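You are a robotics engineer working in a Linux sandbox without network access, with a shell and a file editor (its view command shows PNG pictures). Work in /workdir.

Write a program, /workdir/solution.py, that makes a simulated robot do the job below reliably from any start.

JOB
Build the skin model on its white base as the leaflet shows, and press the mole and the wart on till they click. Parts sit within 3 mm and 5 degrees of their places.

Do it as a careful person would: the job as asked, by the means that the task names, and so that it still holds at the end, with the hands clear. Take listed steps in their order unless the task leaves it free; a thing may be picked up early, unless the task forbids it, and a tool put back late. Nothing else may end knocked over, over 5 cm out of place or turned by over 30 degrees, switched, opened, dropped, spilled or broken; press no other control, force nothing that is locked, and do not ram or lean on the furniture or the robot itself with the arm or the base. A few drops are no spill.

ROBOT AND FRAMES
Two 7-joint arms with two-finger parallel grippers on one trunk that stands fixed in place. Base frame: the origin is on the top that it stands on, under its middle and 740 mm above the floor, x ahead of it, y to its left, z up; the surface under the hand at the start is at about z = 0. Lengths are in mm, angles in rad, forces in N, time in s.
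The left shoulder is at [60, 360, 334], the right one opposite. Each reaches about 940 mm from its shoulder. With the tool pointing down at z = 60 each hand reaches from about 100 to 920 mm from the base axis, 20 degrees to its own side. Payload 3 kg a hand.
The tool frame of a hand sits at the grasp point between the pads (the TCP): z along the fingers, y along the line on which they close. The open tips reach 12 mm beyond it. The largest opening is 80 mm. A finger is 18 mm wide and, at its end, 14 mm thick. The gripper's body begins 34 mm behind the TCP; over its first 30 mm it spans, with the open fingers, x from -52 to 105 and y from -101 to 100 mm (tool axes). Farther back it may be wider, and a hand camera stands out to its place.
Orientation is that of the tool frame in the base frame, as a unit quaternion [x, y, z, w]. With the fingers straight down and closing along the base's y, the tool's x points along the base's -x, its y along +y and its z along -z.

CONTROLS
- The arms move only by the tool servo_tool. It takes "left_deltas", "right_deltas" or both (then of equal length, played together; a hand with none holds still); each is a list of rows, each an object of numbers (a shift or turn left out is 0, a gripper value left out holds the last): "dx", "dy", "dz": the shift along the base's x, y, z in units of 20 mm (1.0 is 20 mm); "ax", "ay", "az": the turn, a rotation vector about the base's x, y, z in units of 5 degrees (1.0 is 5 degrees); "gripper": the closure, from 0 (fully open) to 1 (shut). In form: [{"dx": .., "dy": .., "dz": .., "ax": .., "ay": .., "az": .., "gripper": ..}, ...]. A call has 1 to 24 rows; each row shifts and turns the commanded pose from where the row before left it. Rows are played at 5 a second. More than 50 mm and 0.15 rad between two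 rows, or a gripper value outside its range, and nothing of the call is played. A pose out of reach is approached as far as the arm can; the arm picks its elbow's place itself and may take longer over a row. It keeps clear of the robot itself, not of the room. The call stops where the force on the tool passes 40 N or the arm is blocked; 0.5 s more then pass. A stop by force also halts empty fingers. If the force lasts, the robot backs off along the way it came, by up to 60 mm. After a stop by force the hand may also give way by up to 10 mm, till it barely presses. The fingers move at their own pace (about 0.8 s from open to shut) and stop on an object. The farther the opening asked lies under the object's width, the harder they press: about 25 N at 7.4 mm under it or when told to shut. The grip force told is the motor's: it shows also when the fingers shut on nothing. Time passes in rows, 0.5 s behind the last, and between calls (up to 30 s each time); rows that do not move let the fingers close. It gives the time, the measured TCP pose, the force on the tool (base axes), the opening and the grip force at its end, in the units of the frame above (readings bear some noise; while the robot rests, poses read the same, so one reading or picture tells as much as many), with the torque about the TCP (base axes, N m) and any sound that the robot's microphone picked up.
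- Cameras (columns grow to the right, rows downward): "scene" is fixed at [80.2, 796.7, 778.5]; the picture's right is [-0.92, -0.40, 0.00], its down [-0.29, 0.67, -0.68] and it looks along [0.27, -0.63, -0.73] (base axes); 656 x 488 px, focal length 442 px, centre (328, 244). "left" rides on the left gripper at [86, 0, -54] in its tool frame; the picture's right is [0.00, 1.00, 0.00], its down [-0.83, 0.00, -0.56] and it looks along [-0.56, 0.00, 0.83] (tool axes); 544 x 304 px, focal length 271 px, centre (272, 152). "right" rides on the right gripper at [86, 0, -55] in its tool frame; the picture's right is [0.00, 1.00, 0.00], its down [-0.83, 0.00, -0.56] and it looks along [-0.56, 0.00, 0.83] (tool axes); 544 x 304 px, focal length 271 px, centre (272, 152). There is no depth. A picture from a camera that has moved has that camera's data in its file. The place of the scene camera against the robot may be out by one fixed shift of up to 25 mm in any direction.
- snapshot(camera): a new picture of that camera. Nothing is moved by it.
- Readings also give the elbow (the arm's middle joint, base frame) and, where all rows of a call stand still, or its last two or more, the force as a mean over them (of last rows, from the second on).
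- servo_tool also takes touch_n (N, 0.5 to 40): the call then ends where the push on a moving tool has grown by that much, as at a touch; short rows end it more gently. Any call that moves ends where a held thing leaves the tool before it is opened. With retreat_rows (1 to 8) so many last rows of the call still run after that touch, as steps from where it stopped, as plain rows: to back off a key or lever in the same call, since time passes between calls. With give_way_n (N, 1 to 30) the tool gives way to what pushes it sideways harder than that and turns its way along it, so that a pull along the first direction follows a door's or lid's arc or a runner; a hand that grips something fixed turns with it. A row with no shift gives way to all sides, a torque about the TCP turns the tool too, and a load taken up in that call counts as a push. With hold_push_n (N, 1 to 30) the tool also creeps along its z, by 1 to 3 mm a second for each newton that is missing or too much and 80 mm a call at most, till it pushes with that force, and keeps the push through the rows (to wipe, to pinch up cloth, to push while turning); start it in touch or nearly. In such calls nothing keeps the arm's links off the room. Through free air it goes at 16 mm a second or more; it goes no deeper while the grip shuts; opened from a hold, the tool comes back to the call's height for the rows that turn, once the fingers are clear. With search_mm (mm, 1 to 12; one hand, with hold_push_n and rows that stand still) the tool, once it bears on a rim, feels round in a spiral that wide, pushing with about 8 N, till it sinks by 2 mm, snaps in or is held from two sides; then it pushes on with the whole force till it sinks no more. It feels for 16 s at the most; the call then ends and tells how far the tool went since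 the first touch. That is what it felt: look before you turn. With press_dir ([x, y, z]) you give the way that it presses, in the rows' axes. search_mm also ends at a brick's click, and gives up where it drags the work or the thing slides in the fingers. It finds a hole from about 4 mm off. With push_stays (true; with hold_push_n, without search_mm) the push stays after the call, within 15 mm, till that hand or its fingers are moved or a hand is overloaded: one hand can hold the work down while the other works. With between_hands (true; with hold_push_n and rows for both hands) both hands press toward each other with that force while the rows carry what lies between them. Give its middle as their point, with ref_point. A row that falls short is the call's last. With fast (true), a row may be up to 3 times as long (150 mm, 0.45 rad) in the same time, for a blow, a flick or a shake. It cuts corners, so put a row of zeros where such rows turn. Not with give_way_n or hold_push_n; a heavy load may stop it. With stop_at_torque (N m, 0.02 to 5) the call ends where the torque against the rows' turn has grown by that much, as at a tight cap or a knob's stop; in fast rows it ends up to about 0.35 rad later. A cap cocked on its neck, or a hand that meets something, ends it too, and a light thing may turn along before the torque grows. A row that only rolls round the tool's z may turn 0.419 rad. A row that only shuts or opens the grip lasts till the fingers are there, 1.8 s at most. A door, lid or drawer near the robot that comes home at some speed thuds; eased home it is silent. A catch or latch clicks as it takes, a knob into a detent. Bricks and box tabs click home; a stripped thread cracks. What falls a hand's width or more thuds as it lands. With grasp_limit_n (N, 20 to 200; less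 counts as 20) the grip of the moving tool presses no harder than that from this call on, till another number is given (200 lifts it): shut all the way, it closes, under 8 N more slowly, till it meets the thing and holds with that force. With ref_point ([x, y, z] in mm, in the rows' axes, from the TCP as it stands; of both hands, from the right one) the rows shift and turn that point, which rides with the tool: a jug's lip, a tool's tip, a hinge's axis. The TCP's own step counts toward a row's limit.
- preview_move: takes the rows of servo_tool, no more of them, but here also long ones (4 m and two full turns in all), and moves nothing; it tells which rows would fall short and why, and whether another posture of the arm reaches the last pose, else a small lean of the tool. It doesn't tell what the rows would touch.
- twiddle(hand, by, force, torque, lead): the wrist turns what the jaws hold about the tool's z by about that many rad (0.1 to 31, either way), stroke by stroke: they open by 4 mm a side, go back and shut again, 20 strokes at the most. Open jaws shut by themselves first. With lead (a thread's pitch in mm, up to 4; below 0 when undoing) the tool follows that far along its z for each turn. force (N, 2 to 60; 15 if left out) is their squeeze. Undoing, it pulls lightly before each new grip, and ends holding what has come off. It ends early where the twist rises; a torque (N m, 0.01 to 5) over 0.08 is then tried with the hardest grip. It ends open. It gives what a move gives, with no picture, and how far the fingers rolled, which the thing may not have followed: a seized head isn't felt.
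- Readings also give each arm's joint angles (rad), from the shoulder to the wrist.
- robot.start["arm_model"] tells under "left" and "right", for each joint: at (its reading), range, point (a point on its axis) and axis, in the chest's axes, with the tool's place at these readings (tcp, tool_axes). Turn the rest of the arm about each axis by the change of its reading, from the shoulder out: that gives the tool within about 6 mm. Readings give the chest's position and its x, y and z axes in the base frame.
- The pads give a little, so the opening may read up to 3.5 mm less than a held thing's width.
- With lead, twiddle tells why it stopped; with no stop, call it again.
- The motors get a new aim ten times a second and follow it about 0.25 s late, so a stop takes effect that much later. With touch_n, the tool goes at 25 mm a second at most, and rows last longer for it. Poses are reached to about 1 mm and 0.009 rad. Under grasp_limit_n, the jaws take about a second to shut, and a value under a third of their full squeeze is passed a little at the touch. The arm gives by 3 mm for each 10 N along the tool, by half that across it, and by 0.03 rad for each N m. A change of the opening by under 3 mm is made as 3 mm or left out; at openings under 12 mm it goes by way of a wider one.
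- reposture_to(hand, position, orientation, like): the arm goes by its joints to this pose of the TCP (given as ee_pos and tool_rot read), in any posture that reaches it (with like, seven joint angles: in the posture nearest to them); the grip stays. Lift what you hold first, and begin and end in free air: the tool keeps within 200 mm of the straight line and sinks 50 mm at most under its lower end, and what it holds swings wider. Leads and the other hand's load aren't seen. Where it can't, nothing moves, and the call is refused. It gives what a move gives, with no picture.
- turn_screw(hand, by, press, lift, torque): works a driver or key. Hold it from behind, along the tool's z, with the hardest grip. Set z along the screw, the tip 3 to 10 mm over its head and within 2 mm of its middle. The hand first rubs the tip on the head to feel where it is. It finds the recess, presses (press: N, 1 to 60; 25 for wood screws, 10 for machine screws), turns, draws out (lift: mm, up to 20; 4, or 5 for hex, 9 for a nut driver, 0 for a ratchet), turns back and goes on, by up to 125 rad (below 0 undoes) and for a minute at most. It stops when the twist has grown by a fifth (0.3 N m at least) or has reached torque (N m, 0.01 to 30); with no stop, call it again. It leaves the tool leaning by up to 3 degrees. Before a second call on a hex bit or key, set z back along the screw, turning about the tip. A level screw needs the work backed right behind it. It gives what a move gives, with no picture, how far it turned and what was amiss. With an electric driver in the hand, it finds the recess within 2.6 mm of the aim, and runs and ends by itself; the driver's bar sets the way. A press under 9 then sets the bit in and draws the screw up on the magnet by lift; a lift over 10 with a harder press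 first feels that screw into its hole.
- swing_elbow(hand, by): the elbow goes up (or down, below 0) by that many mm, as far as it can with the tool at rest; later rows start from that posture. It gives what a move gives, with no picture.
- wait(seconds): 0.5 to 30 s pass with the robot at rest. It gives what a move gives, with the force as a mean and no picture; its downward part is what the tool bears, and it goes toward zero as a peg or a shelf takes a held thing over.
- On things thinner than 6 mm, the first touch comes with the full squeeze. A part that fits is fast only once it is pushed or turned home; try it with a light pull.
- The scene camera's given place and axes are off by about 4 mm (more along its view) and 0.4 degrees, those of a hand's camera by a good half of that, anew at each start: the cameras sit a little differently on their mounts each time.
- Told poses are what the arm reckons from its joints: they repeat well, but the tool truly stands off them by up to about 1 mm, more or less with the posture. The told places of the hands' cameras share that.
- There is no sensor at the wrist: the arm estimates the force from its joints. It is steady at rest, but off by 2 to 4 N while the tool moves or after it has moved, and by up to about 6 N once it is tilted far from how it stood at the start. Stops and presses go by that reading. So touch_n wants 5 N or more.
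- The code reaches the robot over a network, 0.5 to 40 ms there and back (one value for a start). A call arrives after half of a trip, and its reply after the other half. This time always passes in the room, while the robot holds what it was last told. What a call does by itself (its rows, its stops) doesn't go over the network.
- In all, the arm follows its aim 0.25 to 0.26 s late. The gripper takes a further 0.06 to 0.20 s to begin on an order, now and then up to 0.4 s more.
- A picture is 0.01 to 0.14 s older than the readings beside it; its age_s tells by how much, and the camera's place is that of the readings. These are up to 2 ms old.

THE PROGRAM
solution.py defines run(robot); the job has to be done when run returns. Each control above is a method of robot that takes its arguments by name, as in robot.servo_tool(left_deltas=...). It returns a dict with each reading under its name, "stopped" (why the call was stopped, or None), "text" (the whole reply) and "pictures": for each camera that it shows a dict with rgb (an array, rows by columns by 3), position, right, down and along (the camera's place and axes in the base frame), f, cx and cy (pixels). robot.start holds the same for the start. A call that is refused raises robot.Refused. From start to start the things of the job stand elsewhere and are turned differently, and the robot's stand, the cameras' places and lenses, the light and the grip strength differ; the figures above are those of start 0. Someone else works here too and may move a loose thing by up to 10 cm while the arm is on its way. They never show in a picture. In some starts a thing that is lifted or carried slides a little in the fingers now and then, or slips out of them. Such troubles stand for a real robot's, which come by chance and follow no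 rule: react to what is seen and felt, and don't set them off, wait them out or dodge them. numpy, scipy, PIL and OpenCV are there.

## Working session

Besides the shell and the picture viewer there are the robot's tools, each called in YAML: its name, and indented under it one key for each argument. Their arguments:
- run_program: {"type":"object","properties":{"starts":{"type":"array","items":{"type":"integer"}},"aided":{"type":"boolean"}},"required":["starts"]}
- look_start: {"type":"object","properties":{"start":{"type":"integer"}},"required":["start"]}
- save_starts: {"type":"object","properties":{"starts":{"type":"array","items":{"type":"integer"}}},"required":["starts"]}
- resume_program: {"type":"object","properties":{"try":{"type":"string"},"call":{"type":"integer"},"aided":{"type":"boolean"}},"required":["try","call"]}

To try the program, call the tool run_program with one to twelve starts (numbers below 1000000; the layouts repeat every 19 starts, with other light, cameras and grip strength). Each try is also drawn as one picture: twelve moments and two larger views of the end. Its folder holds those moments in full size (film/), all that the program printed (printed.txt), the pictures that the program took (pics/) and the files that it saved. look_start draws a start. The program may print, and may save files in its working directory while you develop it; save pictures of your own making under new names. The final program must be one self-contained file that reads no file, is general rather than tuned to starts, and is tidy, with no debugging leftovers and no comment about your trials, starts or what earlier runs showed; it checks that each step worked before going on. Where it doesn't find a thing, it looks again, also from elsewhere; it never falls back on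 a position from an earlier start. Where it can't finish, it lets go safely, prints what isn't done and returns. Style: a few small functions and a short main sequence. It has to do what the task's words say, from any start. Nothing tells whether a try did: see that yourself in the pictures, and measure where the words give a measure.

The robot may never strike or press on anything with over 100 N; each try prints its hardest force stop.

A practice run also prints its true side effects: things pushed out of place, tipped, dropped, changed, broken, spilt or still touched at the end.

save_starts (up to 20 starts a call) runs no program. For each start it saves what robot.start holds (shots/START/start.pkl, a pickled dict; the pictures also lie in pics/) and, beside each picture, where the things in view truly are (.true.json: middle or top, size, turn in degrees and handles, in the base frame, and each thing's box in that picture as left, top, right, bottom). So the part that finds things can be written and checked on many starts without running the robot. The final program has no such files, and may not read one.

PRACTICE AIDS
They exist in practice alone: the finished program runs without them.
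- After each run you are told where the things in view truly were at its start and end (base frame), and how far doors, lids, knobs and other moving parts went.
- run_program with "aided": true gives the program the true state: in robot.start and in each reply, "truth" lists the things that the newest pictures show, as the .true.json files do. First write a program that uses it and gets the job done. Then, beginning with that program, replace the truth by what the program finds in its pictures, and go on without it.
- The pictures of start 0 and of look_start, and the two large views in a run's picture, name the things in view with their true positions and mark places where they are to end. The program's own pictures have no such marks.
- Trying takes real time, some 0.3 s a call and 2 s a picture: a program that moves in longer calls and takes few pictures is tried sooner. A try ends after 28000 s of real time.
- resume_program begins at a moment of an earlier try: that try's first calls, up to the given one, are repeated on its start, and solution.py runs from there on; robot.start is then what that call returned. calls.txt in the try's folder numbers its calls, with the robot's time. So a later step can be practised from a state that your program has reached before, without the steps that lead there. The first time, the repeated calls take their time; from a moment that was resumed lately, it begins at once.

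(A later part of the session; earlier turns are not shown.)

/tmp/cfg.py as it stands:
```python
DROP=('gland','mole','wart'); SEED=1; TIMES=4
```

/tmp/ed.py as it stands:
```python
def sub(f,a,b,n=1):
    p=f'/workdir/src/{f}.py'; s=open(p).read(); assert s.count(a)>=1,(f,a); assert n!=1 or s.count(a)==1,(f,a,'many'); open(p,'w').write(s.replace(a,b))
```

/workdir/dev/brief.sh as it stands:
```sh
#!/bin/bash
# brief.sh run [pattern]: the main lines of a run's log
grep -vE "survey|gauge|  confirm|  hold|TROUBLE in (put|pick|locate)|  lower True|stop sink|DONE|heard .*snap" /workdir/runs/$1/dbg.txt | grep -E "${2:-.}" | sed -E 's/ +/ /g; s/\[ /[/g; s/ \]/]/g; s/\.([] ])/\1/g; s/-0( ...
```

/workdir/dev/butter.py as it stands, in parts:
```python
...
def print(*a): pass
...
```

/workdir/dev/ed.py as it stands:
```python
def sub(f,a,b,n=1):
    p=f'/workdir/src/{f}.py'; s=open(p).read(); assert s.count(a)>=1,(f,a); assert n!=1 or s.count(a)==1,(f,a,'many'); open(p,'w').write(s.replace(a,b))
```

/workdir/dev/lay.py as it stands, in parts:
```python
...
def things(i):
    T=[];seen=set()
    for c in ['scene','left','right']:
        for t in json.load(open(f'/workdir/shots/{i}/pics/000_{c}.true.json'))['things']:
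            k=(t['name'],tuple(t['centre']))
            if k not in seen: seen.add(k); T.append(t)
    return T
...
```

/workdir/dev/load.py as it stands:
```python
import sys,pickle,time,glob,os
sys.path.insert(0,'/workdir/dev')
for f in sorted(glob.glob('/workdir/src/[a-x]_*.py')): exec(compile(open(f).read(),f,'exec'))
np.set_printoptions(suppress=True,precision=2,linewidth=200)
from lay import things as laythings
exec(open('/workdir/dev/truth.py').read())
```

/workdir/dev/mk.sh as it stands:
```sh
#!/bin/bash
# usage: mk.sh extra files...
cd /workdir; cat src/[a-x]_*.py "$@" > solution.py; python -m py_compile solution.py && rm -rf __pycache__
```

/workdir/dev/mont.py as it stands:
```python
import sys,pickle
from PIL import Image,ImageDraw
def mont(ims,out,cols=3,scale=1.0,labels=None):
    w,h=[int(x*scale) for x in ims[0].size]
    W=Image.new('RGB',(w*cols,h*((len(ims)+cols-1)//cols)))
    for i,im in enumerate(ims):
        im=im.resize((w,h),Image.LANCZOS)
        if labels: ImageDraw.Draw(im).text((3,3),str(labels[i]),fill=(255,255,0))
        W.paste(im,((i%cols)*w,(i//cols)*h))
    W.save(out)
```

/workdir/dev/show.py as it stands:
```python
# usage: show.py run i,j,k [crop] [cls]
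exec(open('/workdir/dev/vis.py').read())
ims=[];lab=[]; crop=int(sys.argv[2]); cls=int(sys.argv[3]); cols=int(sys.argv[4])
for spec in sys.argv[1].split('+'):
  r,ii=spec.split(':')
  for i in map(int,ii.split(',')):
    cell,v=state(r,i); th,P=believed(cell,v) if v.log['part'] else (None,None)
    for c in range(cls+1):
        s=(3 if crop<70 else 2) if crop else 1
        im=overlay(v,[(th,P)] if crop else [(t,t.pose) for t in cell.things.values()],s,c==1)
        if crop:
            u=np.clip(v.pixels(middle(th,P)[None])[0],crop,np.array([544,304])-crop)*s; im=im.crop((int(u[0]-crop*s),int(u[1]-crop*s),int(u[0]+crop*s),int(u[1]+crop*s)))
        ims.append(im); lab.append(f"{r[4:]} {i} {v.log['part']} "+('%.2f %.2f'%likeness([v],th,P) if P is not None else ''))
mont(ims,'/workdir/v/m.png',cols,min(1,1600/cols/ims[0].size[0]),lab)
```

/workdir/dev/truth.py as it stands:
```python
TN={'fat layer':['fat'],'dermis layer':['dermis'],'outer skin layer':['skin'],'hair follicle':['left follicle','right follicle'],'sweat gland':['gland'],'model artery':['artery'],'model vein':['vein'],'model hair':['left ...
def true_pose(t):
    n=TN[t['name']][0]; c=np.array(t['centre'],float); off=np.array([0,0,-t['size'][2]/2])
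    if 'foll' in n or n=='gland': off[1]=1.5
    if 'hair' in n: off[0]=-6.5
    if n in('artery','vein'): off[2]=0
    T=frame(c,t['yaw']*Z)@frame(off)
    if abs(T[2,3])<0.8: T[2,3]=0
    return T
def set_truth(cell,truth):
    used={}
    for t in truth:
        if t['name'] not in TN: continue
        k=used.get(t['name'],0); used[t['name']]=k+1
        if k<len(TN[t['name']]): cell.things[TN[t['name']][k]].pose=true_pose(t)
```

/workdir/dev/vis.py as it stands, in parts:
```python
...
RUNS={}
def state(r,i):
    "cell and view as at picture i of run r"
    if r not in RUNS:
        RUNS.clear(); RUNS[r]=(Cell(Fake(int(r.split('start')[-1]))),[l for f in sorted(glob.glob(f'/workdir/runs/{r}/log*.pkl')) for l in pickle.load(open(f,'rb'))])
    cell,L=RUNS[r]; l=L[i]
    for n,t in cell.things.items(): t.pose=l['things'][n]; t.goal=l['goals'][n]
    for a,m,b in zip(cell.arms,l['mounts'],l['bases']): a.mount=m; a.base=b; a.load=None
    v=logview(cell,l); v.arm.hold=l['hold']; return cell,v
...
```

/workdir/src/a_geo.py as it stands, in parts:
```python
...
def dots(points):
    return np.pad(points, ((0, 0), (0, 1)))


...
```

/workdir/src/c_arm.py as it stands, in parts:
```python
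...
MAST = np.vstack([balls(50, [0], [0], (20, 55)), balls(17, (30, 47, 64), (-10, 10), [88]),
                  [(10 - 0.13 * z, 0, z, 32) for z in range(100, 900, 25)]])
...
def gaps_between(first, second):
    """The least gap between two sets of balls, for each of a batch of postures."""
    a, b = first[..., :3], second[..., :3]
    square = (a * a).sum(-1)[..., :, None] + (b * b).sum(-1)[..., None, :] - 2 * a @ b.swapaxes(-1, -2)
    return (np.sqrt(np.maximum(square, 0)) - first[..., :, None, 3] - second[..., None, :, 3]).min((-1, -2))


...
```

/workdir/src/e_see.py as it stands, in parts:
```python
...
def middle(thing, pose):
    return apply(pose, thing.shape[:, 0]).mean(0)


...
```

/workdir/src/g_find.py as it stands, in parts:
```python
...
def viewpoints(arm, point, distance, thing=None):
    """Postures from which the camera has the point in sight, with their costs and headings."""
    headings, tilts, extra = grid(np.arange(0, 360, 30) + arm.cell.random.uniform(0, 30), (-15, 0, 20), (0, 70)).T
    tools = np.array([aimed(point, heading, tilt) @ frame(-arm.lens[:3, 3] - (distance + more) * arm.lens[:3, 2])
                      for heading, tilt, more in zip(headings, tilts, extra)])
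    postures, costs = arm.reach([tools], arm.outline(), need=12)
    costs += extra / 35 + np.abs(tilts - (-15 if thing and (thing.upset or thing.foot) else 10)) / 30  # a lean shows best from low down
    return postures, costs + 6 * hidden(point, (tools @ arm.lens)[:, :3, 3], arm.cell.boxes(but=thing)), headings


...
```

```bash
cd /workdir && for s in 13 16 4 8 10 14; do echo "== $s"; awk '/inspect (left|right) hair/{h=1} /inspect mole/{h=0} h' runs/028_start$s/dbg.txt | grep -vE "confirm|stop sink|DONE" | sed -E 's/ +/ /g; s/\[ /[/g; s/ \]/]/g; s/^ ?[0-9]+ //; s/ c[0-9]+ / /' | cut -c1-140; done
```

```text
== 13
#113 inspect left hair True 0.77 [356.9 -456.5 57.] err [-0.1 0.6 -0.1 0.3] tilt 2/2
#113 choose left hair right 5.1 [4. 0. 77.] tilt -13>-12 
#118 hold err [0.4 -0.2 -0. 0.8] tilt 0/0 gap 5.3 slid [0.4 0.1 0.] [-0.1 0.3 0.]
#118 lower True 0.6 [1.4 -1.5 8.5]
#122 inspect left hair True 0.87 [272.9 -12.4 115.] err [-0.1 0.3 -0. 1.4] tilt 1/1 off goal [0.9 0. 1.1] [0.8 -0.3 0.4]
#126 inspect right hair True 0.77 [367.1 -413.8 56.] err [0.2 0.2 -1. -0.4] tilt 2/1
#126 choose right hair left 4.0 [4. 0. 77.] tilt -10>-11 
#131 hold err [0.3 0.5 -1. -0.5] tilt 1/1 gap 5.3 slid [0.9 0.1 0.1] [-0.1 0.7 0.]
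#131 lower True 0.3 [-2. 2.6 5.3]
#135 inspect right hair True 0.88 [271.9 -93.4 114.] err [-0.1 0.3 -1.1 0.5] tilt 2/2 off goal [0.4 -0.4 0.5] [1.5 -0.4 0.8]
#153 inspect left hair True 0.81 [272.7 -12.5 114.3] err [-0.4 0.3 -0.7 -0.7] tilt 1/1 off goal [0.3 0. 0.4] [0.8 0.4 -1.7]
#157 inspect right hair True 0.87 [271.7 -93.5 114.2] err [-0.3 0.3 -0.9 -0.6] tilt 2/2 off goal [0.3 -0.4 0.7] [1.6 -0.4 -0.3]
#157 end cpu 130
== 16
#148 inspect left hair True 0.92 [339.6 -25. 57.2] err [-0.5 -0.7 0.1 0.4] tilt 4/4
#148 choose left hair right 7.9 [0. 0. 48.] tilt 48>44 
#153 hold err [0.3 0.2 -0.7 -0.3] tilt 1/0 gap 6.1 slid [-0.1 0.7 -0.] [-0. -0.1 0.]
#153 lower True -0.5 [0.4 -0.6 1.7]
#157 inspect left hair True 0.91 [221.7 335.7 114.6] err [-0.3 -0.6 -0.4 0.] tilt 0/0 off goal [-0. -1. 0.9] [0.4 0.1 -0.6]
#161 inspect right hair True 0.92 [343.5 -69.1 55.5] err [0.4 -0. -1.5 -3.1] tilt 4/4
#161 choose right hair right 3.2 [4. 0. 77.] tilt -4>0 
#166 hold err [-0.3 1. -1.5 -2.5] tilt 1/1 gap 5.3 slid [0.9 -1.2 0.2] [0.9 0.7 -0.]
#166 lower True -0.7 [1. 1.5 4.7]
#170 inspect right hair True 0.83 [222.9 255.3 114.2] err [-0.1 -0.9 -0.8 -1.6] tilt 1/1 off goal [-0.4 -1.2 0.5] [0.4 0.8 0.8]
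#188 inspect left hair True 0.87 [222.2 335.7 114.7] err [0.3 -0.6 -0.3 0.8] tilt 1/1 off goal [0.5 -0.7 1.] [0.7 0. 0.2]
#192 inspect right hair True 0.82 [223. 255.4 114.2] err [0.1 -0.9 -0.9 -1.] tilt 1/1 off goal [0. -1.1 0.4] [0.6 0.5 1.4]
#192 end cpu 182
== 4
#113 inspect left hair True 0.68 [454.8 -448.1 57.] err [0.2 -0.6 -0. -0.3] tilt 2/1
#113 choose left hair right 3.9 [4. 0. 77.] tilt -1>0 
#118 hold err [0.3 -0.4 -0.2 0.7] tilt 1/0 gap 5.3 slid [-0.3 0.2 -0.1] [-0.1 -0.2 0.]
#118 lower True 0.7 [-0.5 -0.1 6.4]
#122 inspect left hair True 0.76 [271.9 -13.5 114.7] err [-0.1 -0.8 -0.4 -0.1] tilt 2/2 off goal [-0.1 0.3 0.7] [1.5 0.1 -0.3]
#126 inspect right hair True 0.65 [460. -404.5 56.8] err [-0.6 0. -0.3 -0.2] tilt 2/1
#126 choose right hair right 3.5 [4. 0. 77.] tilt -1>0 
#131 hold err [0.2 -0.9 0.1 -0.] tilt 0/0 gap 5.3 slid [-0.2 0. -0.] [-0. -0.1 0.]
#131 lower True 0.4 [-0.7 -0.4 5.3]
#135 inspect right hair True 0.79 [272.2 -93.2 114.9] err [0.2 -0.5 -0.1 -0.5] tilt 1/0 off goal [0.3 -0.3 0.9] [0.4 -0.3 -0.8]
#153 inspect left hair True 0.76 [272.2 -13.3 114.7] err [0.3 -0.6 -0.4 1.2] tilt 2/2 off goal [0.8 0.6 0.7] [1.5 -0.6 0.9]
#157 inspect right hair True 0.69 [272.1 -93.3 114.8] err [0.2 -0.5 -0.2 1.9] tilt 1/1 off goal [0.4 -0.3 0.7] [0.4 -0.7 1.7]
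#157 end cpu 145
== 8
#114 inspect left hair True 0.77 [367.4 -463.1 57.8] err [-0.2 -0.6 0.7 1.] tilt 2/2
#114 choose left hair right 4.0 [4. 0. 77.] tilt -1>0 
#119 hold err [-0. 0.1 0. -0.1] tilt 0/1 gap 5.3 slid [1. 0.2 0.2] [-0.1 0.7 0.]
#119 lower True 1.2 [-0.2 -0.9 7.5]
#123 inspect left hair True 0.77 [272.5 -13.8 115.4] err [-0.5 0. 0.2 -0.7] tilt 4/3 off goal [-0.3 1.3 1.6] [3.3 1. -0.9]
#127 inspect right hair True 0.79 [347.6 -502.9 57.6] err [0.1 -0.3 0.5 1.3] tilt 2/2
#127 choose right hair right 5.5 [4. 0. 77.] tilt -1>0 
#132 hold err [0.6 0.6 0.2 0.2] tilt 1/1 gap 5.3 slid [0.8 -0.1 0.1] [0.1 0.6 0.]
#132 lower True 0.9 [-0.3 0.7 9.5]
#136 inspect right hair True 0.81 [272.8 -93.7 115.1] err [-0.2 -0.9 -0.1 -0.4] tilt 3/2 off goal [0.2 0.3 1.2] [2.1 0.3 -0.6]
#154 inspect left hair True 0.85 [272.3 -13.6 115.4] err [-0.8 0.2 0.2 -1.1] tilt 4/4 off goal [-0.7 1.8 1.7] [3.6 1.2 -1.3]
#158 inspect right hair True 0.86 [272.8 -93.6 115.] err [-0.1 0.1 -0.2 0.8] tilt 3/2 off goal [0.5 0.7 1.2] [2.4 -0.1 0.6]
#158 end cpu 120
== 10
#124 inspect left hair True 0.71 [309.1 -418.1 56.8] err [0.3 -0.6 -0.3 -2.9] tilt 2/1
#124 choose left hair right 6.7 [4. 0. 77.] tilt -24>-22 
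#129 hold err [0.2 0.5 -0.9 -1.9] tilt 0/1 gap 5.4 slid [0.3 -0.7 0.1] [0.4 0.2 -0.2]
#129 lower True 0.3 [0.8 0. 8.2]
#133 inspect left hair True 0.76 [222.9 -14. 115.7] err [-0.1 -0.3 0.6 -1.7] tilt 1/1 off goal [-0.2 -0.7 1.7] [0.8 0.8 0.4]
#137 inspect right hair True 0.77 [328.6 -457.2 57.2] err [-0.2 -0.4 0.1 1.7] tilt 2/2
#137 choose right hair right 7.0 [4. 0. 77.] tilt -13>-11 
#142 hold err [-0.2 0. -0.1 1.] tilt 0/0 gap 5.4 slid [0.2 -0.2 0.1] [0.1 0.1 -0.]
#142 lower True 0.5 [-0.5 0.5 7.8]
#146 inspect right hair True 0.74 [222.2 -93.9 114.8] err [0.2 -0.1 -0.3 0.8] tilt 2/2 off goal [0.2 0.1 0.8] [1.6 -0.4 -0.2]
== 14
#176 inspect left hair True 0.62 [565.6 -289.7 56.9] err [-0.2 0.9 -0.2 2.1] tilt 2/1
#176 choose left hair right 3.0 [4. 0. 77.] tilt -1>0 
#181 hold err [-0.2 0.5 -0.2 2.] tilt 1/1 gap 5.4 slid [-0. 0.5 0.1] [-0.4 -0. 0.]
#181 lower True 0.5 [-0.2 -2.1 6.]
#185 inspect left hair True 0.86 [271.4 -12.9 115.1] err [0.3 -0.2 0.1 1.2] tilt 1/0 off goal [-0.4 -0.8 1.1] [0.3 -0.1 -0.9]
#189 inspect right hair True 0.72 [590.7 -325.9 57.2] err [-0.1 0.5 0.1 0.2] tilt 2/1
#189 choose right hair right 3.5 [4. 0. 77.] tilt -1>0 
#194 hold err [0. -0.4 0.4 0.8] tilt 1/0 gap 5.1 slid [-0.5 -0. 0.] [0. -0.4 0.]
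#194 lower True 0.9 [0.5 -0.7 7.1]
#198 inspect right hair True 0.87 [272.2 -92.8 114.7] err [0.1 -0. -0.5 -1.3] tilt 3/3 off goal [0.1 1.6 0.9] [2.8 0. -1.5]
#216 inspect left hair True 0.85 [271.7 -12.9 114.9] err [0.7 -0.2 -0.1 2.3] tilt 1/1 off goal [0.4 -0.8 0.9] [0.3 -0.7 0.2]
#220 inspect right hair True 0.88 [272.4 -93. 114.9] err [0.4 -0.2 -0.3 -0.1] tilt 3/3 off goal [0.6 1.4 1.1] [2.9 -0.5 -0.3]
#220 end cpu 224
```

```bash
cd /workdir && export OMP_NUM_THREADS=1 && cat > /tmp/a.py <<'E'
exec(open('/workdir/dev/vis.py').read())
state('028_start10',0)
for i,l in enumerate(RUNS['028_start10'][1]):
    if i>150: print(i,l['tag'],l['hand'],l['pose'][:3,3].round())
E
python /tmp/a.py; grep -E "#1(5[1-9]|6[0-9]) " runs/028_start10/dbg.txt | cut -c1-150;  python dev/show.py 028_start10:152,153,154,155,156,157,158,159,169 0 0 3
```

```text
151 confirm pick install install left [485. 397.  20.]
152 grasp pick install install left [485. 397.  20.]
153 check_hold insert put install install left [245.  19. 169.]
154 locate install install right [ 192. -596.  194.]
155 locate install install right [  40. -600.  194.]
156 locate install install right [ 266. -462.  195.]
157 locate install install right [ 162. -611.  194.]
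158 locate install install right [ 263. -496.  194.]
159 locate install install right [ -23. -620.  240.]
160 overview locate install install left [145. 529. 375.]
161 overview locate install install left [378. 430. 333.]
162 overview locate install install left [522. 486. 424.]
163 overview locate install install left [428. 162. 374.]
164 overview locate install install left [186. 181. 374.]
165 overview locate install install right [ 129. -536.  375.]
166 overview locate install install right [ 324. -594.  334.]
167 overview locate install install right [ 523. -509.  424.]
168 overview locate install install right [ 428. -165.  375.]
169 overview locate install install right [ 170. -175.  375.]
170 overview locate install install left [127. 538. 374.]
171 overview locate install install left [323. 538. 333.]
172 overview locate install install left [526. 513. 423.]
173 overview locate install install left [438. 173. 374.]
174 overview locate install install left [184. 181. 374.]
175 overview locate install install right [ 132. -534.  375.]
176 overview locate install install right [ 332. -618.  334.]
177 overview locate install install right [ 525. -522.  424.]
178 overview locate install install right [ 430. -165.  374.]
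179 overview locate install install right [ 172. -176.  374.]
 906 #151 c562   confirm err [ 0.6  0.1 -0.   0. ] tilt 0/0
 916 #153 c570   hold err [-0.7  0.3  0.2  0. ] tilt 0/0 gap 20.8 slid [-0.   0.1 -0.8] [ 0. -0.  0.]
 924 #153 c576   lower True 2.8 [ 0.5 -1.   1.5]
 938 #153 c589 heard snap
 940 #153 c590   press True [ 0.7 -0.2  4.1] grip 26.0
 944 #153 c593 DONE mole
 944 #153 c593 inspect wart False 0.00 [ 112.9 -466.     9.4] -
 962 #156 c605 inspect wart False 0.00 [ 113.4 -465.8    9.4] err [0.4 0.2 0.  0. ] tilt 0/0
 976 #159 c616 inspect wart False 0.00 [ 113.4 -466.     9.4] up [0. 0. 1.] err [0.4 0.  0.  0. ] tilt 0/0
1027 #169 c652 inspect wart False 0.00 [ 112.9 -465.9    9.4] up [0. 0. 1.] -
```

```bash
cd /workdir && export OMP_NUM_THREADS=1 && cat > /tmp/p.py <<'E'
exec(open('/workdir/dev/ed.py').read())
sub('g_find',"(-15, 0, 20), (0, 70)).T","(-15, 0, 20, 45), (0, 70, 140)).T")
E
python /tmp/p.py; cat > /tmp/a.py <<'E'
exec(open('/workdir/dev/vis.py').read())
cell,v=state('028_start10',154); th=cell.things['wart']
for a in cell.arms: cell.now[a.side+'_joint angles']=a.parked; cell.now[a.side+'_finger_gap']=30
for arm in cell.arms:
    t0=time.time(); q,c,h=viewpoints(arm,middle(th,th.pose),161,th); o=np.argsort(c)[:8]; print(arm.side,np.isfinite(c).sum(),c[o],h[o],o%12,time.time()-t0)
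# coverage map
for x in (0,50,100,150,200,250):
    print(x,end=': ')
    for y in range(-650,1,50):
        p=np.array([x,y,8.]); 
        if min(gaps_between(dots(p[None])[None],np.vstack([cell.arms[1].stand,MAST])))<12: print('  .',end=''); continue
        print('%3d'%max(np.isfinite(viewpoints(a,p,161)[1]).sum() for a in cell.arms),end='')
    print()
E
python /tmp/a.py
```

```text
left 1 [6.25  inf  inf  inf  inf  inf  inf  inf] [199.11  19.11  19.11  19.11  19.11  19.11  19.11  19.11] [2 0 2 1 4 5 6 3] 0.10255026817321777
right 17 [2.57 2.65 2.92 3.08 4.45 4.45 4.53 4.8 ] [288.73 318.73 258.73 348.73 228.73 288.73 318.73 258.73] [ 9  9  9  9  9 10 10 10] 0.08053445816040039
0: 106 65 36 21  .  .  .  .  . 10 15 15  .  .
50: 103 62 31 19  .  .  .  .  . 12 14 15 21  .
100: 108 68 38 20  .  .  .  . 15 16 22 31 33 31
150: 112 78 49 24 18  .  .  . 27 31 48 49 55 54
200: 125 96 64 38 25 21 22 34 47 59 54 56 50 50
250: 132113 84 60 44 31 42 60 80 86 74 66 59 65
```

```bash
cd /workdir && grep -E "#(13[6-9]|14[0-6]|15[2-8]) " runs/028_start14/dbg.txt | grep -v "stop sink" | sed -E 's/ +/ /g; s/\[ /[/g; s/ \]/]/g; s/^ ?[0-9]+ //' | cut -c1-200; grep -E "stop " runs/028_start14/dbg.txt | grep -v "as much as was asked" | sed -E 's/ +/ /g' | cut -c1-260;  grep -E "#(9[5-9]|10[0-9]|11[0-2]) " runs/028_start14/dbg.txt | grep -v "stop sink" | sed -E 's/ +/ /g; s/\[ /[/g; s/ \]/]/g; s/^ ?[0-9]+ //' | cut -c1-160
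```

```text
#139 c551 inspect skin True 0.72 [451.3 -100.1 80.] up [-1. 0. 0.] err [0.3 -0.1 0. 0.] tilt 90/90
#139 c551 choose skin right 5.3 [0. 0. 14.5] tilt 78>-11 
#140 c556 confirm err [0.5 0.2 0. 0.] tilt 90/90
#141 c558 confirm err [0.3 0.4 0. 0.] tilt 90/90
#142 c562 confirm err [0.2 -0.1 0. 0.] tilt 90/90
#144 c571 hold err [0.2 31.2 4.2 0.4] tilt 5/1 gap 49.6 slid [-0. 0.4 -1.2] [0. 0.5 -0.]
#144 c576 lower False 10.3 [-0.1 -1.2 4.]
#145 c579 hold err [-0.4 31.3 -8. 0.4] tilt 12/0 gap 49.6 slid [0.4 0.1 0.9] [0. 0.2 -0.]
#145 c584 lower False 7.8 [-1.7 0. 1.2]
#146 c587 hold err [0. 30.9 -7.2 0.1] tilt 12/0 gap 49.6 slid [0.3 0.1 0.3] [0. 0.3 -0.]
#146 c593 lower False 8.3 [-0.7 -1. 0.]
#152 c631 hold err [0.3 31.2 -8.9 0.2] tilt 12/0 gap 49.6 slid [0.5 0. 1.3] [0. 0.2 -0.]
#152 c638 lower False 7.6 [0.3 -0.9 2.1]
#153 c641 hold err [0.3 30.8 -8.1 0.2] tilt 12/0 gap 49.6 slid [0.4 0.1 1.1] [0. 0.2 -0.]
#153 c647 lower False 7.6 [-1.7 0. 2.3]
#153 c649 TROUBLE in put the skin does not go in
#154 c655 hold err [-0.1 -7. 31.4 0.] tilt 78/90 gap 49.6 slid [0.5 0.1 -0.2] [0. 0.3 -0.]
#154 c661 lower False 20.0 [-0.8 -0.1 0.2]
#158 c679 inspect skin False 0.92 [449.9 -104.6 7.] up [0. 0. 1.] err [-0.1 0.4 0. -0.6] tilt 0/0
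 612 #99 c395 stop put stopped (left hand): the held thing left the tool; the commanded pose is now the measured one [(array([484.6, 125.8, 150.8]), array([ 0.6, 2. , -0.3]))]
 766 #123 c491 stop put stopped (left hand): the held thing left the tool; the commanded pose is now the measured one [(array([301.7, -33.9, 191.9]), array([-0.7, 2. , 0.1]))]
1058 #154 c659 stop sink stopped in row 4 (right hand): the force on the tool passed its limit at 41 N (the readings are from after the [(array([451.4, -94.8, 106.4]), array([-0.3, -0.2, -1.4]))]
#95 c379 inspect right follicle True 0.79 [529.9 364.8 17.] err [0.3 0.3 0. -1.] tilt 0/0
#95 c379 choose right follicle left 2.9 [0. 0. 38.] tilt 0>0 
#96 c382 confirm err [0.4 0.3 0. -0.8] tilt 0/0
#97 c384 confirm err [0.6 -0.2 0. -0.7] tilt 0/0
#98 c390 confirm err [0.7 -0.6 0. -0.6] tilt 0/0
#99 c395 heard thud
#99 c395 stop put stopped (left hand): the held thing left the tool; the commanded pose is now the measured one [(array([484.6, 125.8, 150.8]), array([0.6, 2. ,
#99 c395 TROUBLE in put the left arm stopped: stopped (left hand): the held thing left the tool; the commanded pose is now the measured one
#106 c418 inspect right follicle True 0.89 [495.4 133.5 17.] up [0. 0. 1.] err [0.1 -0.5 -0. 0.3] tilt 0/0 off goal [223.3 222.9 -58.] [-0.1 0. -37.4]
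#106 c418 choose right follicle left 3.1 [0. 0. 38.] tilt 0>0 
#107 c427 confirm err [0.5 -0.2 -0. 0.3] tilt 0/0
#108 c429 confirm err [0.5 -0.4 -0. 0.3] tilt 0/0
#109 c433 confirm err [1. -0.7 -0. 0.3] tilt 0/0
#111 c440 hold err [0.1 -0.4 0.5 0.] tilt 0/0 gap 27.9 slid [0.3 0.2 3.5] [0. 0.3 -0.]
#111 c446 lower True 0.1 [1.8 1. 1.9]
```

```bash
cd /workdir && export OMP_NUM_THREADS=1 && python dev/show.py 028_start14:140,141,142,143,144,154 0 0 3
```

```text
(no output)
```

View /workdir/v/m.png

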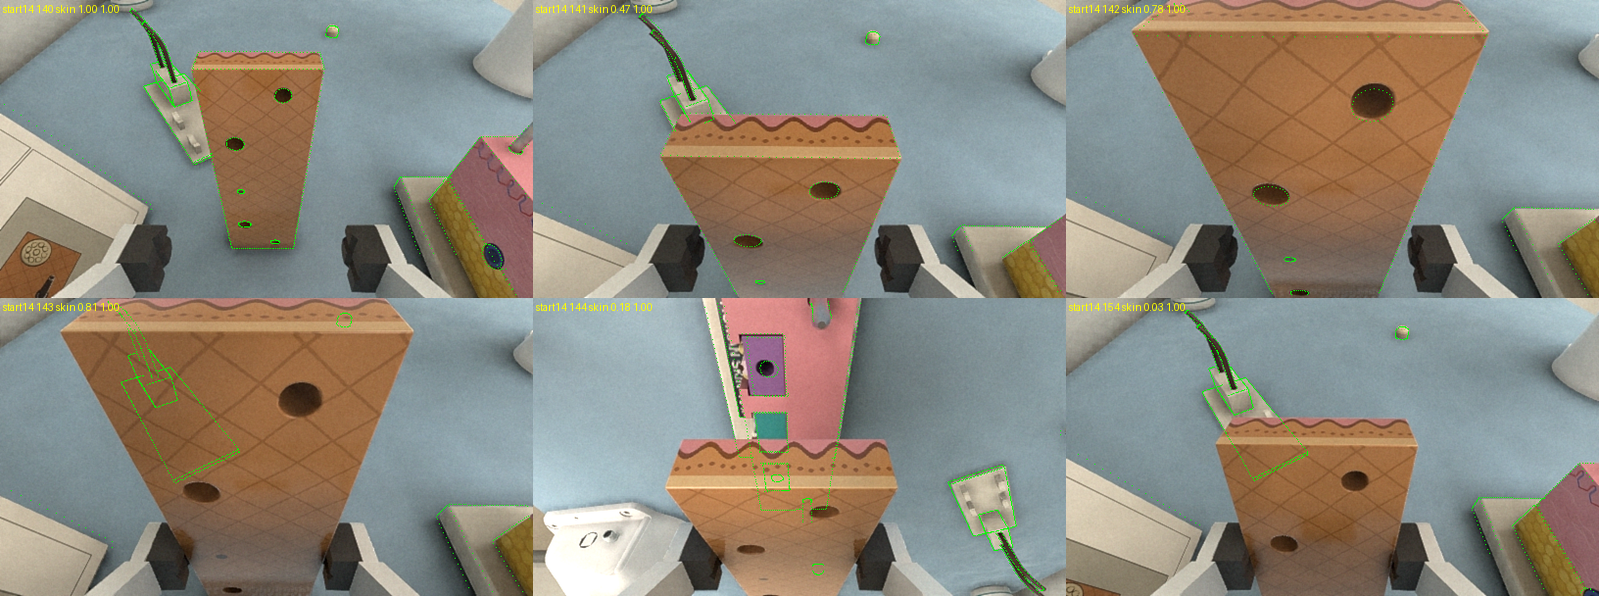

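```bash
cd /workdir && echo "DROP=('fat','artery','vein','dermis','foll','gland','skin','hair','mole','wart'); SEED=0; TIMES=1" > /tmp/cfg.py; bash dev/mk.sh dev/truth.py dev/z_dbg.py /tmp/cfg.py dev/butter.py; du -sh runs; df -h /workdir | tail -1
```

```text
2.5G	runs
/dev/vda        252G  4.0G   78G   5% /
```

run_program:
  starts: [10,1,6,12]
  aided: true

```text
start 10: the program ran to its end; ended at 3326 s after 1852 calls; force stops 0; side effects: none; picture: runs/029_start10/film.png
truly, at the start (base frame, mm): fat layer middle [284.0, 212.0, 15.0], turned 154.0 degrees; dermis layer middle [290.0, -243.0, 22.0], turned -180.0 degrees; outer skin layer middle [433.0, 167.0, 7.0], turned 81.0 degrees; hair follicle middle [296.0, 87.0, 17.0], turned -151.0 degrees; hair follicle middle [441.0, 293.0, 17.0], turned 133.0 degrees; sweat gland middle [359.0, -85.0, 17.0], turned -110.0 degrees; model artery middle [264.0, -333.0, 20.0], turned -64.0 degrees; model vein middle [284.0, -373.0, 20.0], turned -64.0 degrees; model hair middle [313.0, -418.0, 56.0], turned -4.0 degrees; model hair middle [333.0, -458.0, 56.0], turned -4.0 degrees; model mole middle [484.0, 397.0, 8.0], turned -159.0 degrees; leaflet middle [624.0, -128.0, 133.0], turned -101.0 degrees; model parts rest middle [293.0, -392.0, 16.0], turned -64.0 degrees; skin model base middle [226.0, -50.0, 58.0], turned -90.0 degrees
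truly, at the end (base frame, mm): fat layer middle [234.0, -50.0, 33.0], turned -90.0 degrees; dermis layer middle [235.0, -50.0, 70.0], turned -90.0 degrees; outer skin layer middle [234.0, -49.0, 99.0], turned -91.0 degrees; model hair middle [223.0, -17.0, 114.0], turned -90.0 degrees; model hair middle [223.0, -97.0, 114.0], turned -90.0 degrees; model mole middle [244.0, 18.0, 115.0], turned -78.0 degrees; model wart middle [244.0, -118.0, 115.0], turned 80.0 degrees

start 1: the program ran to its end; ended at 3747 s after 1984 calls; force stops 0; side effects: w skin follicle1 on the floor; w skin dermis was dropped, not set down; w skin fat was dropped, not set down; w skin outer was dropped, not set down; picture: runs/029_start1/film.png
truly, at the start (base frame, mm): fat layer middle [263.0, 362.0, 15.0], turned -165.0 degrees; dermis layer middle [342.0, -380.0, 22.0], turned 94.0 degrees; outer skin layer middle [482.0, 394.0, 7.0], turned 174.0 degrees; hair follicle middle [283.0, -116.0, 17.0], turned 56.0 degrees; hair follicle middle [236.0, 467.0, 17.0], turned -13.0 degrees; sweat gland middle [417.0, 97.0, 17.0], turned -82.0 degrees; model artery middle [449.0, -211.0, 20.0], turned -102.0 degrees; model vein middle [440.0, -255.0, 20.0], turned -102.0 degrees; model hair middle [436.0, -308.0, 56.0], turned -42.0 degrees; model hair middle [427.0, -351.0, 56.0], turned -42.0 degrees; model mole middle [457.0, 469.0, 8.0], turned 97.0 degrees; model wart middle [513.0, -229.0, 8.0], turned -160.0 degrees; leaflet middle [576.0, 57.0, 133.0], turned -96.0 degrees; model parts rest middle [436.0, -275.0, 16.0], turned -102.0 degrees; skin model base middle [276.0, 50.0, 58.0], turned -90.0 degrees
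truly, at the end (base frame, mm): fat layer middle [285.0, 51.0, 33.0], turned -90.0 degrees; dermis layer middle [284.0, 50.0, 70.0], turned -90.0 degrees; outer skin layer middle [284.0, 50.0, 99.0], turned -90.0 degrees; hair follicle middle [270.0, 10.0, 75.0], turned -90.0 degrees; sweat gland middle [271.0, 50.0, 75.0], turned -90.0 degrees; model artery middle [285.0, 71.0, 48.0], turned -90.0 degrees; model vein middle [284.0, 31.0, 48.0], turned -90.0 degrees; model hair middle [273.0, 2.0, 114.0], turned -89.0 degrees; model hair middle [273.0, 83.0, 106.0], turned -91.0 degrees; model mole middle [294.0, 118.0, 115.0], turned -11.0 degrees; model wart middle [294.0, -18.0, 115.0], turned -5.0 degrees

start 6: the program ran to its end; ended at 1360 s after 613 calls; force stops 0; side effects: none; picture: runs/029_start6/film.png
truly, at the start (base frame, mm): fat layer middle [134.0, 214.0, 15.0], turned -132.0 degrees; dermis layer middle [128.0, -83.0, 22.0], turned 74.0 degrees; outer skin layer middle [615.0, 287.0, 7.0], turned -47.0 degrees; hair follicle middle [412.0, 101.0, 17.0], turned -68.0 degrees; hair follicle middle [377.0, 158.0, 17.0], turned -78.0 degrees; sweat gland middle [344.0, 247.0, 17.0], turned -107.0 degrees; model artery middle [444.0, -177.0, 20.0], turned -87.0 degrees; model vein middle [447.0, -222.0, 20.0], turned -87.0 degrees; model hair middle [456.0, -275.0, 56.0], turned -27.0 degrees; model hair middle [458.0, -318.0, 56.0], turned -27.0 degrees; model mole middle [400.0, 225.0, 8.0], turned 126.0 degrees; model wart middle [338.0, -215.0, 8.0], turned -154.0 degrees; leaflet middle [666.0, -31.0, 133.0], turned -91.0 degrees; model parts rest middle [448.0, -243.0, 16.0], turned -87.0 degrees; skin model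 base middle [276.0, 50.0, 58.0], turned -90.0 degrees
truly, at the end (base frame, mm): fat layer middle [284.0, 51.0, 33.0], turned -90.0 degrees; dermis layer middle [46.0, 140.0, 25.0], turned -88.0 degrees; outer skin layer middle [615.0, 287.0, 7.0], turned -47.0 degrees; hair follicle middle [412.0, 101.0, 17.0], turned -68.0 degrees; hair follicle middle [377.0, 158.0, 17.0], turned -78.0 degrees; sweat gland middle [344.0, 247.0, 17.0], turned -107.0 degrees; model artery middle [285.0, 71.0, 48.0], turned 89.0 degrees; model vein middle [283.0, 30.0, 48.0], turned 90.0 degrees; model hair middle [456.0, -275.0, 56.0], turned -27.0 degrees; model hair middle [458.0, -319.0, 56.0], turned -27.0 degrees; model mole middle [400.0, 225.0, 8.0], turned 126.0 degrees; model wart middle [338.0, -215.0, 8.0], turned -154.0 degrees

start 12: the program ran to its end; ended at 2600 s after 1469 calls; force stops 0; side effects: none; picture: runs/029_start12/film.png
truly, at the start (base frame, mm): fat layer middle [476.0, 131.0, 15.0], turned -90.0 degrees; dermis layer middle [184.0, -117.0, 22.0], turned -101.0 degrees; outer skin layer middle [354.0, 535.0, 7.0], turned -99.0 degrees; hair follicle middle [467.0, -131.0, 17.0], turned -87.0 degrees; hair follicle middle [369.0, 235.0, 17.0], turned 155.0 degrees; sweat gland middle [453.0, 256.0, 17.0], turned 93.0 degrees; model artery middle [365.0, -28.0, 20.0], turned -107.0 degrees; model vein middle [352.0, -71.0, 20.0], turned -107.0 degrees; model hair middle [342.0, -123.0, 56.0], turned -47.0 degrees; model hair middle [329.0, -165.0, 56.0], turned -47.0 degrees; model mole middle [509.0, 498.0, 8.0], turned 114.0 degrees; model wart middle [259.0, -296.0, 8.0], turned -144.0 degrees; leaflet middle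 [669.0, 51.0, 133.0], turned -105.0 degrees; model parts rest middle [346.0, -91.0, 16.0], turned -107.0 degrees; model wipes tub middle [749.0, -450.0, 70.0], turned -102.0 degrees; skin model base middle [276.0, 150.0, 58.0], turned -90.0 degrees
truly, at the end (base frame, mm): fat layer middle [284.0, 150.0, 33.0], turned -90.0 degrees; dermis layer middle [284.0, 150.0, 70.0], turned -90.0 degrees; outer skin layer middle [284.0, 150.0, 99.0], turned -90.0 degrees; hair follicle middle [270.0, 110.0, 75.0], turned -91.0 degrees; hair follicle middle [271.0, 190.0, 75.0], turned -89.0 degrees; sweat gland middle [271.0, 150.0, 75.0], turned -90.0 degrees; model artery middle [285.0, 170.0, 48.0], turned 90.0 degrees; model vein middle [284.0, 130.0, 48.0], turned -90.0 degrees; model hair middle [272.0, 183.0, 114.0], turned -89.0 degrees; model hair middle [272.0, 102.0, 114.0], turned -89.0 degrees; model mole middle [294.0, 218.0, 115.0], turned 121.0 degrees; model wart middle [294.0, 82.0, 115.0], turned -173.0 degrees
```

```bash
cd /workdir && dev/brief.sh 029_start6 "." 140 | sed -n '/BUTTER dermis/,$p' | head -40; echo; dev/brief.sh 029_start1 "BUTTER|FAILED|TROUBLE|DRAG|stop|lower|refused|heard|choose" 130 | head -90
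```

```text
#98 BUTTER dermis [251.5 -19.8 294.8]
#98 heard thud
#104 refused reposture_to it found no way there; nothing moved
#105 inspect dermis True 0.84 [47.1 140.7 25] up [0 -1 0] err [1.1 0.7 0 0] tilt 90/90 off goal [-258.8 90 -23.2] [-1.5 90 1.6]
#105 choose dermis left 7.3 [20 -17 22] tilt 14>-75 RELAY [278 350 80] up [1 0 0]
#109 inspect dermis True 0.86 [47.2 140.3 25] up [0 -1 0] err [1.2 0.3 0 0] tilt 90/90 off goal [-258.7 89.6 -23.2] [-1.5 90 1.7]
#109 choose dermis left 10.6 [20 -17 22] tilt 14>-75 RELAY [234.4 265.6 80] up [1 0 0]
#113 inspect dermis True 0.88 [47.2 140.4 25] up [0 -1 0] err [1.2 0.4 0 0] tilt 90/90 off goal [-258.7 89.8 -23.2] [-1.5 90 1.7]
#113 choose dermis left 13.2 [20 -17 22] tilt 14>-75 RELAY [234.4 365.6 80] up [1 0 0]
#117 inspect dermis True 0.84 [47.5 140.2 25] up [0 -1 0] err [1.5 0.2 0 0] tilt 90/90 off goal [-258.4 89.6 -23.2] [-1.4 90 1.6]
#117 choose dermis left 16.2 [20 -17 22] tilt 14>-75 RELAY [234.4 365.6 80] up [1 0 0]
#121 inspect dermis True 0.88 [47.5 140.4 25] up [0 -1 0] err [1.5 0.4 0 0] tilt 90/90 off goal [-258.4 89.8 -23.2] [-1.5 90 1.6]
#121 choose dermis left 19.3 [20 -17 22] tilt 14>-75 RELAY [234.4 315.6 80] up [1 0 0]
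#125 inspect dermis True 0.86 [47.2 140.2 25] up [0 -1 0] err [1.2 0.2 0 0] tilt 90/90 off goal [-258.7 89.6 -23.2] [-1.5 90 1.6]
#125 choose dermis left 22.2 [20 -17 22] tilt 14>-75 RELAY [234.4 415.6 80] up [1 0 0]
#129 inspect dermis True 0.90 [47.3 140.2 25] up [0 -1 0] err [1.3 0.2 0 0] tilt 90/90 off goal [-258.6 89.6 -23.2] [-1.5 90 1.7]
#129 choose dermis left 25.3 [20 -17 22] tilt 14>-75 RELAY [284.4 415.6 80] up [1 0 0]
#133 inspect dermis True 0.80 [47.4 140.5 25] up [0 -1 0] err [1.4 0.5 0 0] tilt 90/90 off goal [-258.5 89.8 -23.2] [-1.5 90 1.6]
#133 choose dermis left 28.3 [20 -17 22] tilt 14>-75 RELAY [284.4 365.6 80] up [1 0 0]
#137 inspect dermis True 0.90 [47.2 140.3 25] up [0 -1 0] err [1.2 0.3 0 0] tilt 90/90 off goal [-258.7 89.7 -23.2] [-1.6 90 1.7]
#137 choose dermis left 31.2 [20 -17 22] tilt 14>-75 RELAY [234.4 365.6 80] up [1 0 0]
#141 inspect dermis True 0.84 [47.3 140.2 25] up [0 -1 0] err [1.3 0.2 0 0] tilt 90/90 off goal [-258.6 89.6 -23.2] [-1.4 90 1.6]
#141 choose dermis left 34.3 [20 -17 22] tilt 14>-75 RELAY [284.4 415.6 80] up [1 0 0]
#145 inspect dermis True 0.89 [47.4 140.3 25] up [0 -1 0] err [1.4 0.3 0 0] tilt 90/90 off goal [-258.5 89.7 -23.2] [-1.5 90 1.7]
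#145 choose dermis left 37.3 [20 -17 22] tilt 14>-75 RELAY [284.4 365.6 80] up [1 0 0]
#149 inspect dermis True 0.85 [47.3 140.3 25] up [0 -1 0] err [1.3 0.3 0 0] tilt 90/90 off goal [-258.6 89.6 -23.2] [-1.5 90 1.6]
#149 choose dermis left 40.2 [20 -17 22] tilt 14>-75 RELAY [234.4 365.6 80] up [1 0 0]
#153 inspect dermis True 0.89 [47.4 140.2 25] up [0 -1 0] err [1.4 0.2 0 0] tilt 90/90 off goal [-258.5 89.6 -23.2] [-1.5 90 1.6]
#153 choose dermis left 43.3 [20 -17 22] tilt 14>-75 RELAY [284.4 415.6 80] up [1 0 0]
#153 FAILED dermis the dermis could not be put in its place
#153 end cpu 441

#23 choose fat right 4.2 [-8 0 26] tilt -11>-11 
#24 TROUBLE in confirm the fat has moved
#31 choose fat right 2.7 [8 0 26] tilt 0>0 
#35 BUTTER fat [281.1 228.5 116.4]
#35 heard thud
#42 choose fat right 2.9 [8 0 26] tilt 0>0 
#51 choose artery left 3.1 [0 0 10] tilt 1>0 
#55 BUTTER artery [331.9 -2.8 140.6]
#62 choose artery right 8.8 [0 10 9] tilt 0>0 RELAY [400 250 7] up [0 0 1]
#71 choose artery right 3.8 [0 0 10] tilt -1>0 
#80 choose vein right 4.1 [-5.7 0 8.2] tilt 34>0 
#84 BUTTER vein [441.9 -238.9 97.9]
#91 choose vein right 4.4 [-2.1 0 9.8] tilt 11>0 
#102 choose dermis right 6.6 [-20 0 42] tilt 0>0 
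#106 BUTTER dermis [276.2 -79.5 282]
#106 heard thud, thud
#106 heard thud, thud
#113 choose dermis right 4.6 [-20 0 8] tilt -38>52 RELAY [365.6 -215.6 80] up [-1 0 0]
#122 choose dermis right 5.8 [-20 0 34] tilt 78>-11 
#171 FAILED left follicle the left follicle is not to be found
#173 choose gland right 3.7 [0 0 38] tilt 0>0 
#177 BUTTER gland [419.2 98.3 80.8]
#177 heard thud
#184 choose gland left 4.0 [0 -9.7 8] tilt 38>38 RELAY [250 -200 34] up [0 0 -1]
#193 choose gland right 5.6 [-6.3 -1.6 8] tilt -33>57 RELAY [262 -262 14.3] up [-1 0 0]
#202 choose gland right 7.5 [-6.3 -1.6 26] tilt 57>-32 RELAY [300 -200 0] up [0 0 1]
#211 choose gland left 2.8 [0 0 38] tilt 0>0 
#220 choose right follicle left 11.3 [0 -1.5 22] tilt 45>45 RELAY [300 300 0] up [0 0 1]
#227 choose right follicle right 2.7 [0 0 38] tilt 0>0 
#231 BUTTER right follicle [306.7 212.4 125.5]
#231 heard thud
#238 choose right follicle right 5.0 [-6.3 2.9 17] tilt -14>-14 RELAY [338 262 14.3] up [-1 0 0]
#247 choose right follicle left 6.4 [-6.3 -1.6 26] tilt -32>57 RELAY [300 300 0] up [0 0 1]
#256 choose right follicle right 2.8 [0 0 38] tilt 0>0 
#309 FAILED left follicle the left follicle is not to be found
#313 choose skin left 3.5 [0 0 20] tilt 0>0 
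#317 BUTTER skin [469.6 286.7 156.9]
#317 heard thud
#324 choose skin right 4.5 [20 0 20] tilt 0>0 
#335 choose left hair right 4.3 [4 0 77] tilt -2>0 
#339 BUTTER left hair [281.7 82.8 168.5]
#353 choose left hair None
#353 TROUBLE in choose_drag no hand gets at the left hair
#357 choose left hair None
#357 TROUBLE in choose_drag no hand gets at the left hair
#375 choose left hair None
#407 choose left hair right 3.3 [4 0 77] tilt 10>0 
#416 choose left hair right 2.6 [4 0 77] tilt 0>0 
#429 choose right hair left 3.1 [4 0 77] tilt 1>0 
#433 BUTTER right hair [354 -142.2 188.4]
#433 heard thud
#440 choose right hair left 8.7 [0 13 54] tilt 23>-66 RELAY [272 10 65] up [0 0 1]
#449 choose right hair right 2.6 [4 0 77] tilt 5>0 
#460 choose mole left 3.5 [0 0 20] tilt 0>0 
#464 BUTTER mole [459.3 373.8 106.5]
#464 heard thud
#471 choose mole left 3.8 [0 0 20] tilt 0>0 
#478 choose wart right 3.7 [0 0 20] tilt 11>12 
#482 BUTTER wart [506.6 -264 88.1]
#489 choose wart right 7.7 [6.8 1.8 -2] tilt -33>56 RELAY [506.7 -443.3 10.8] up [1 0.3 0]
#498 choose wart right 9.0 [-7 0 18] tilt -32>57 RELAY [300 -200 0] up [0 0 1]
#507 choose wart left 3.3 [0 0 20] tilt 0>0 
```

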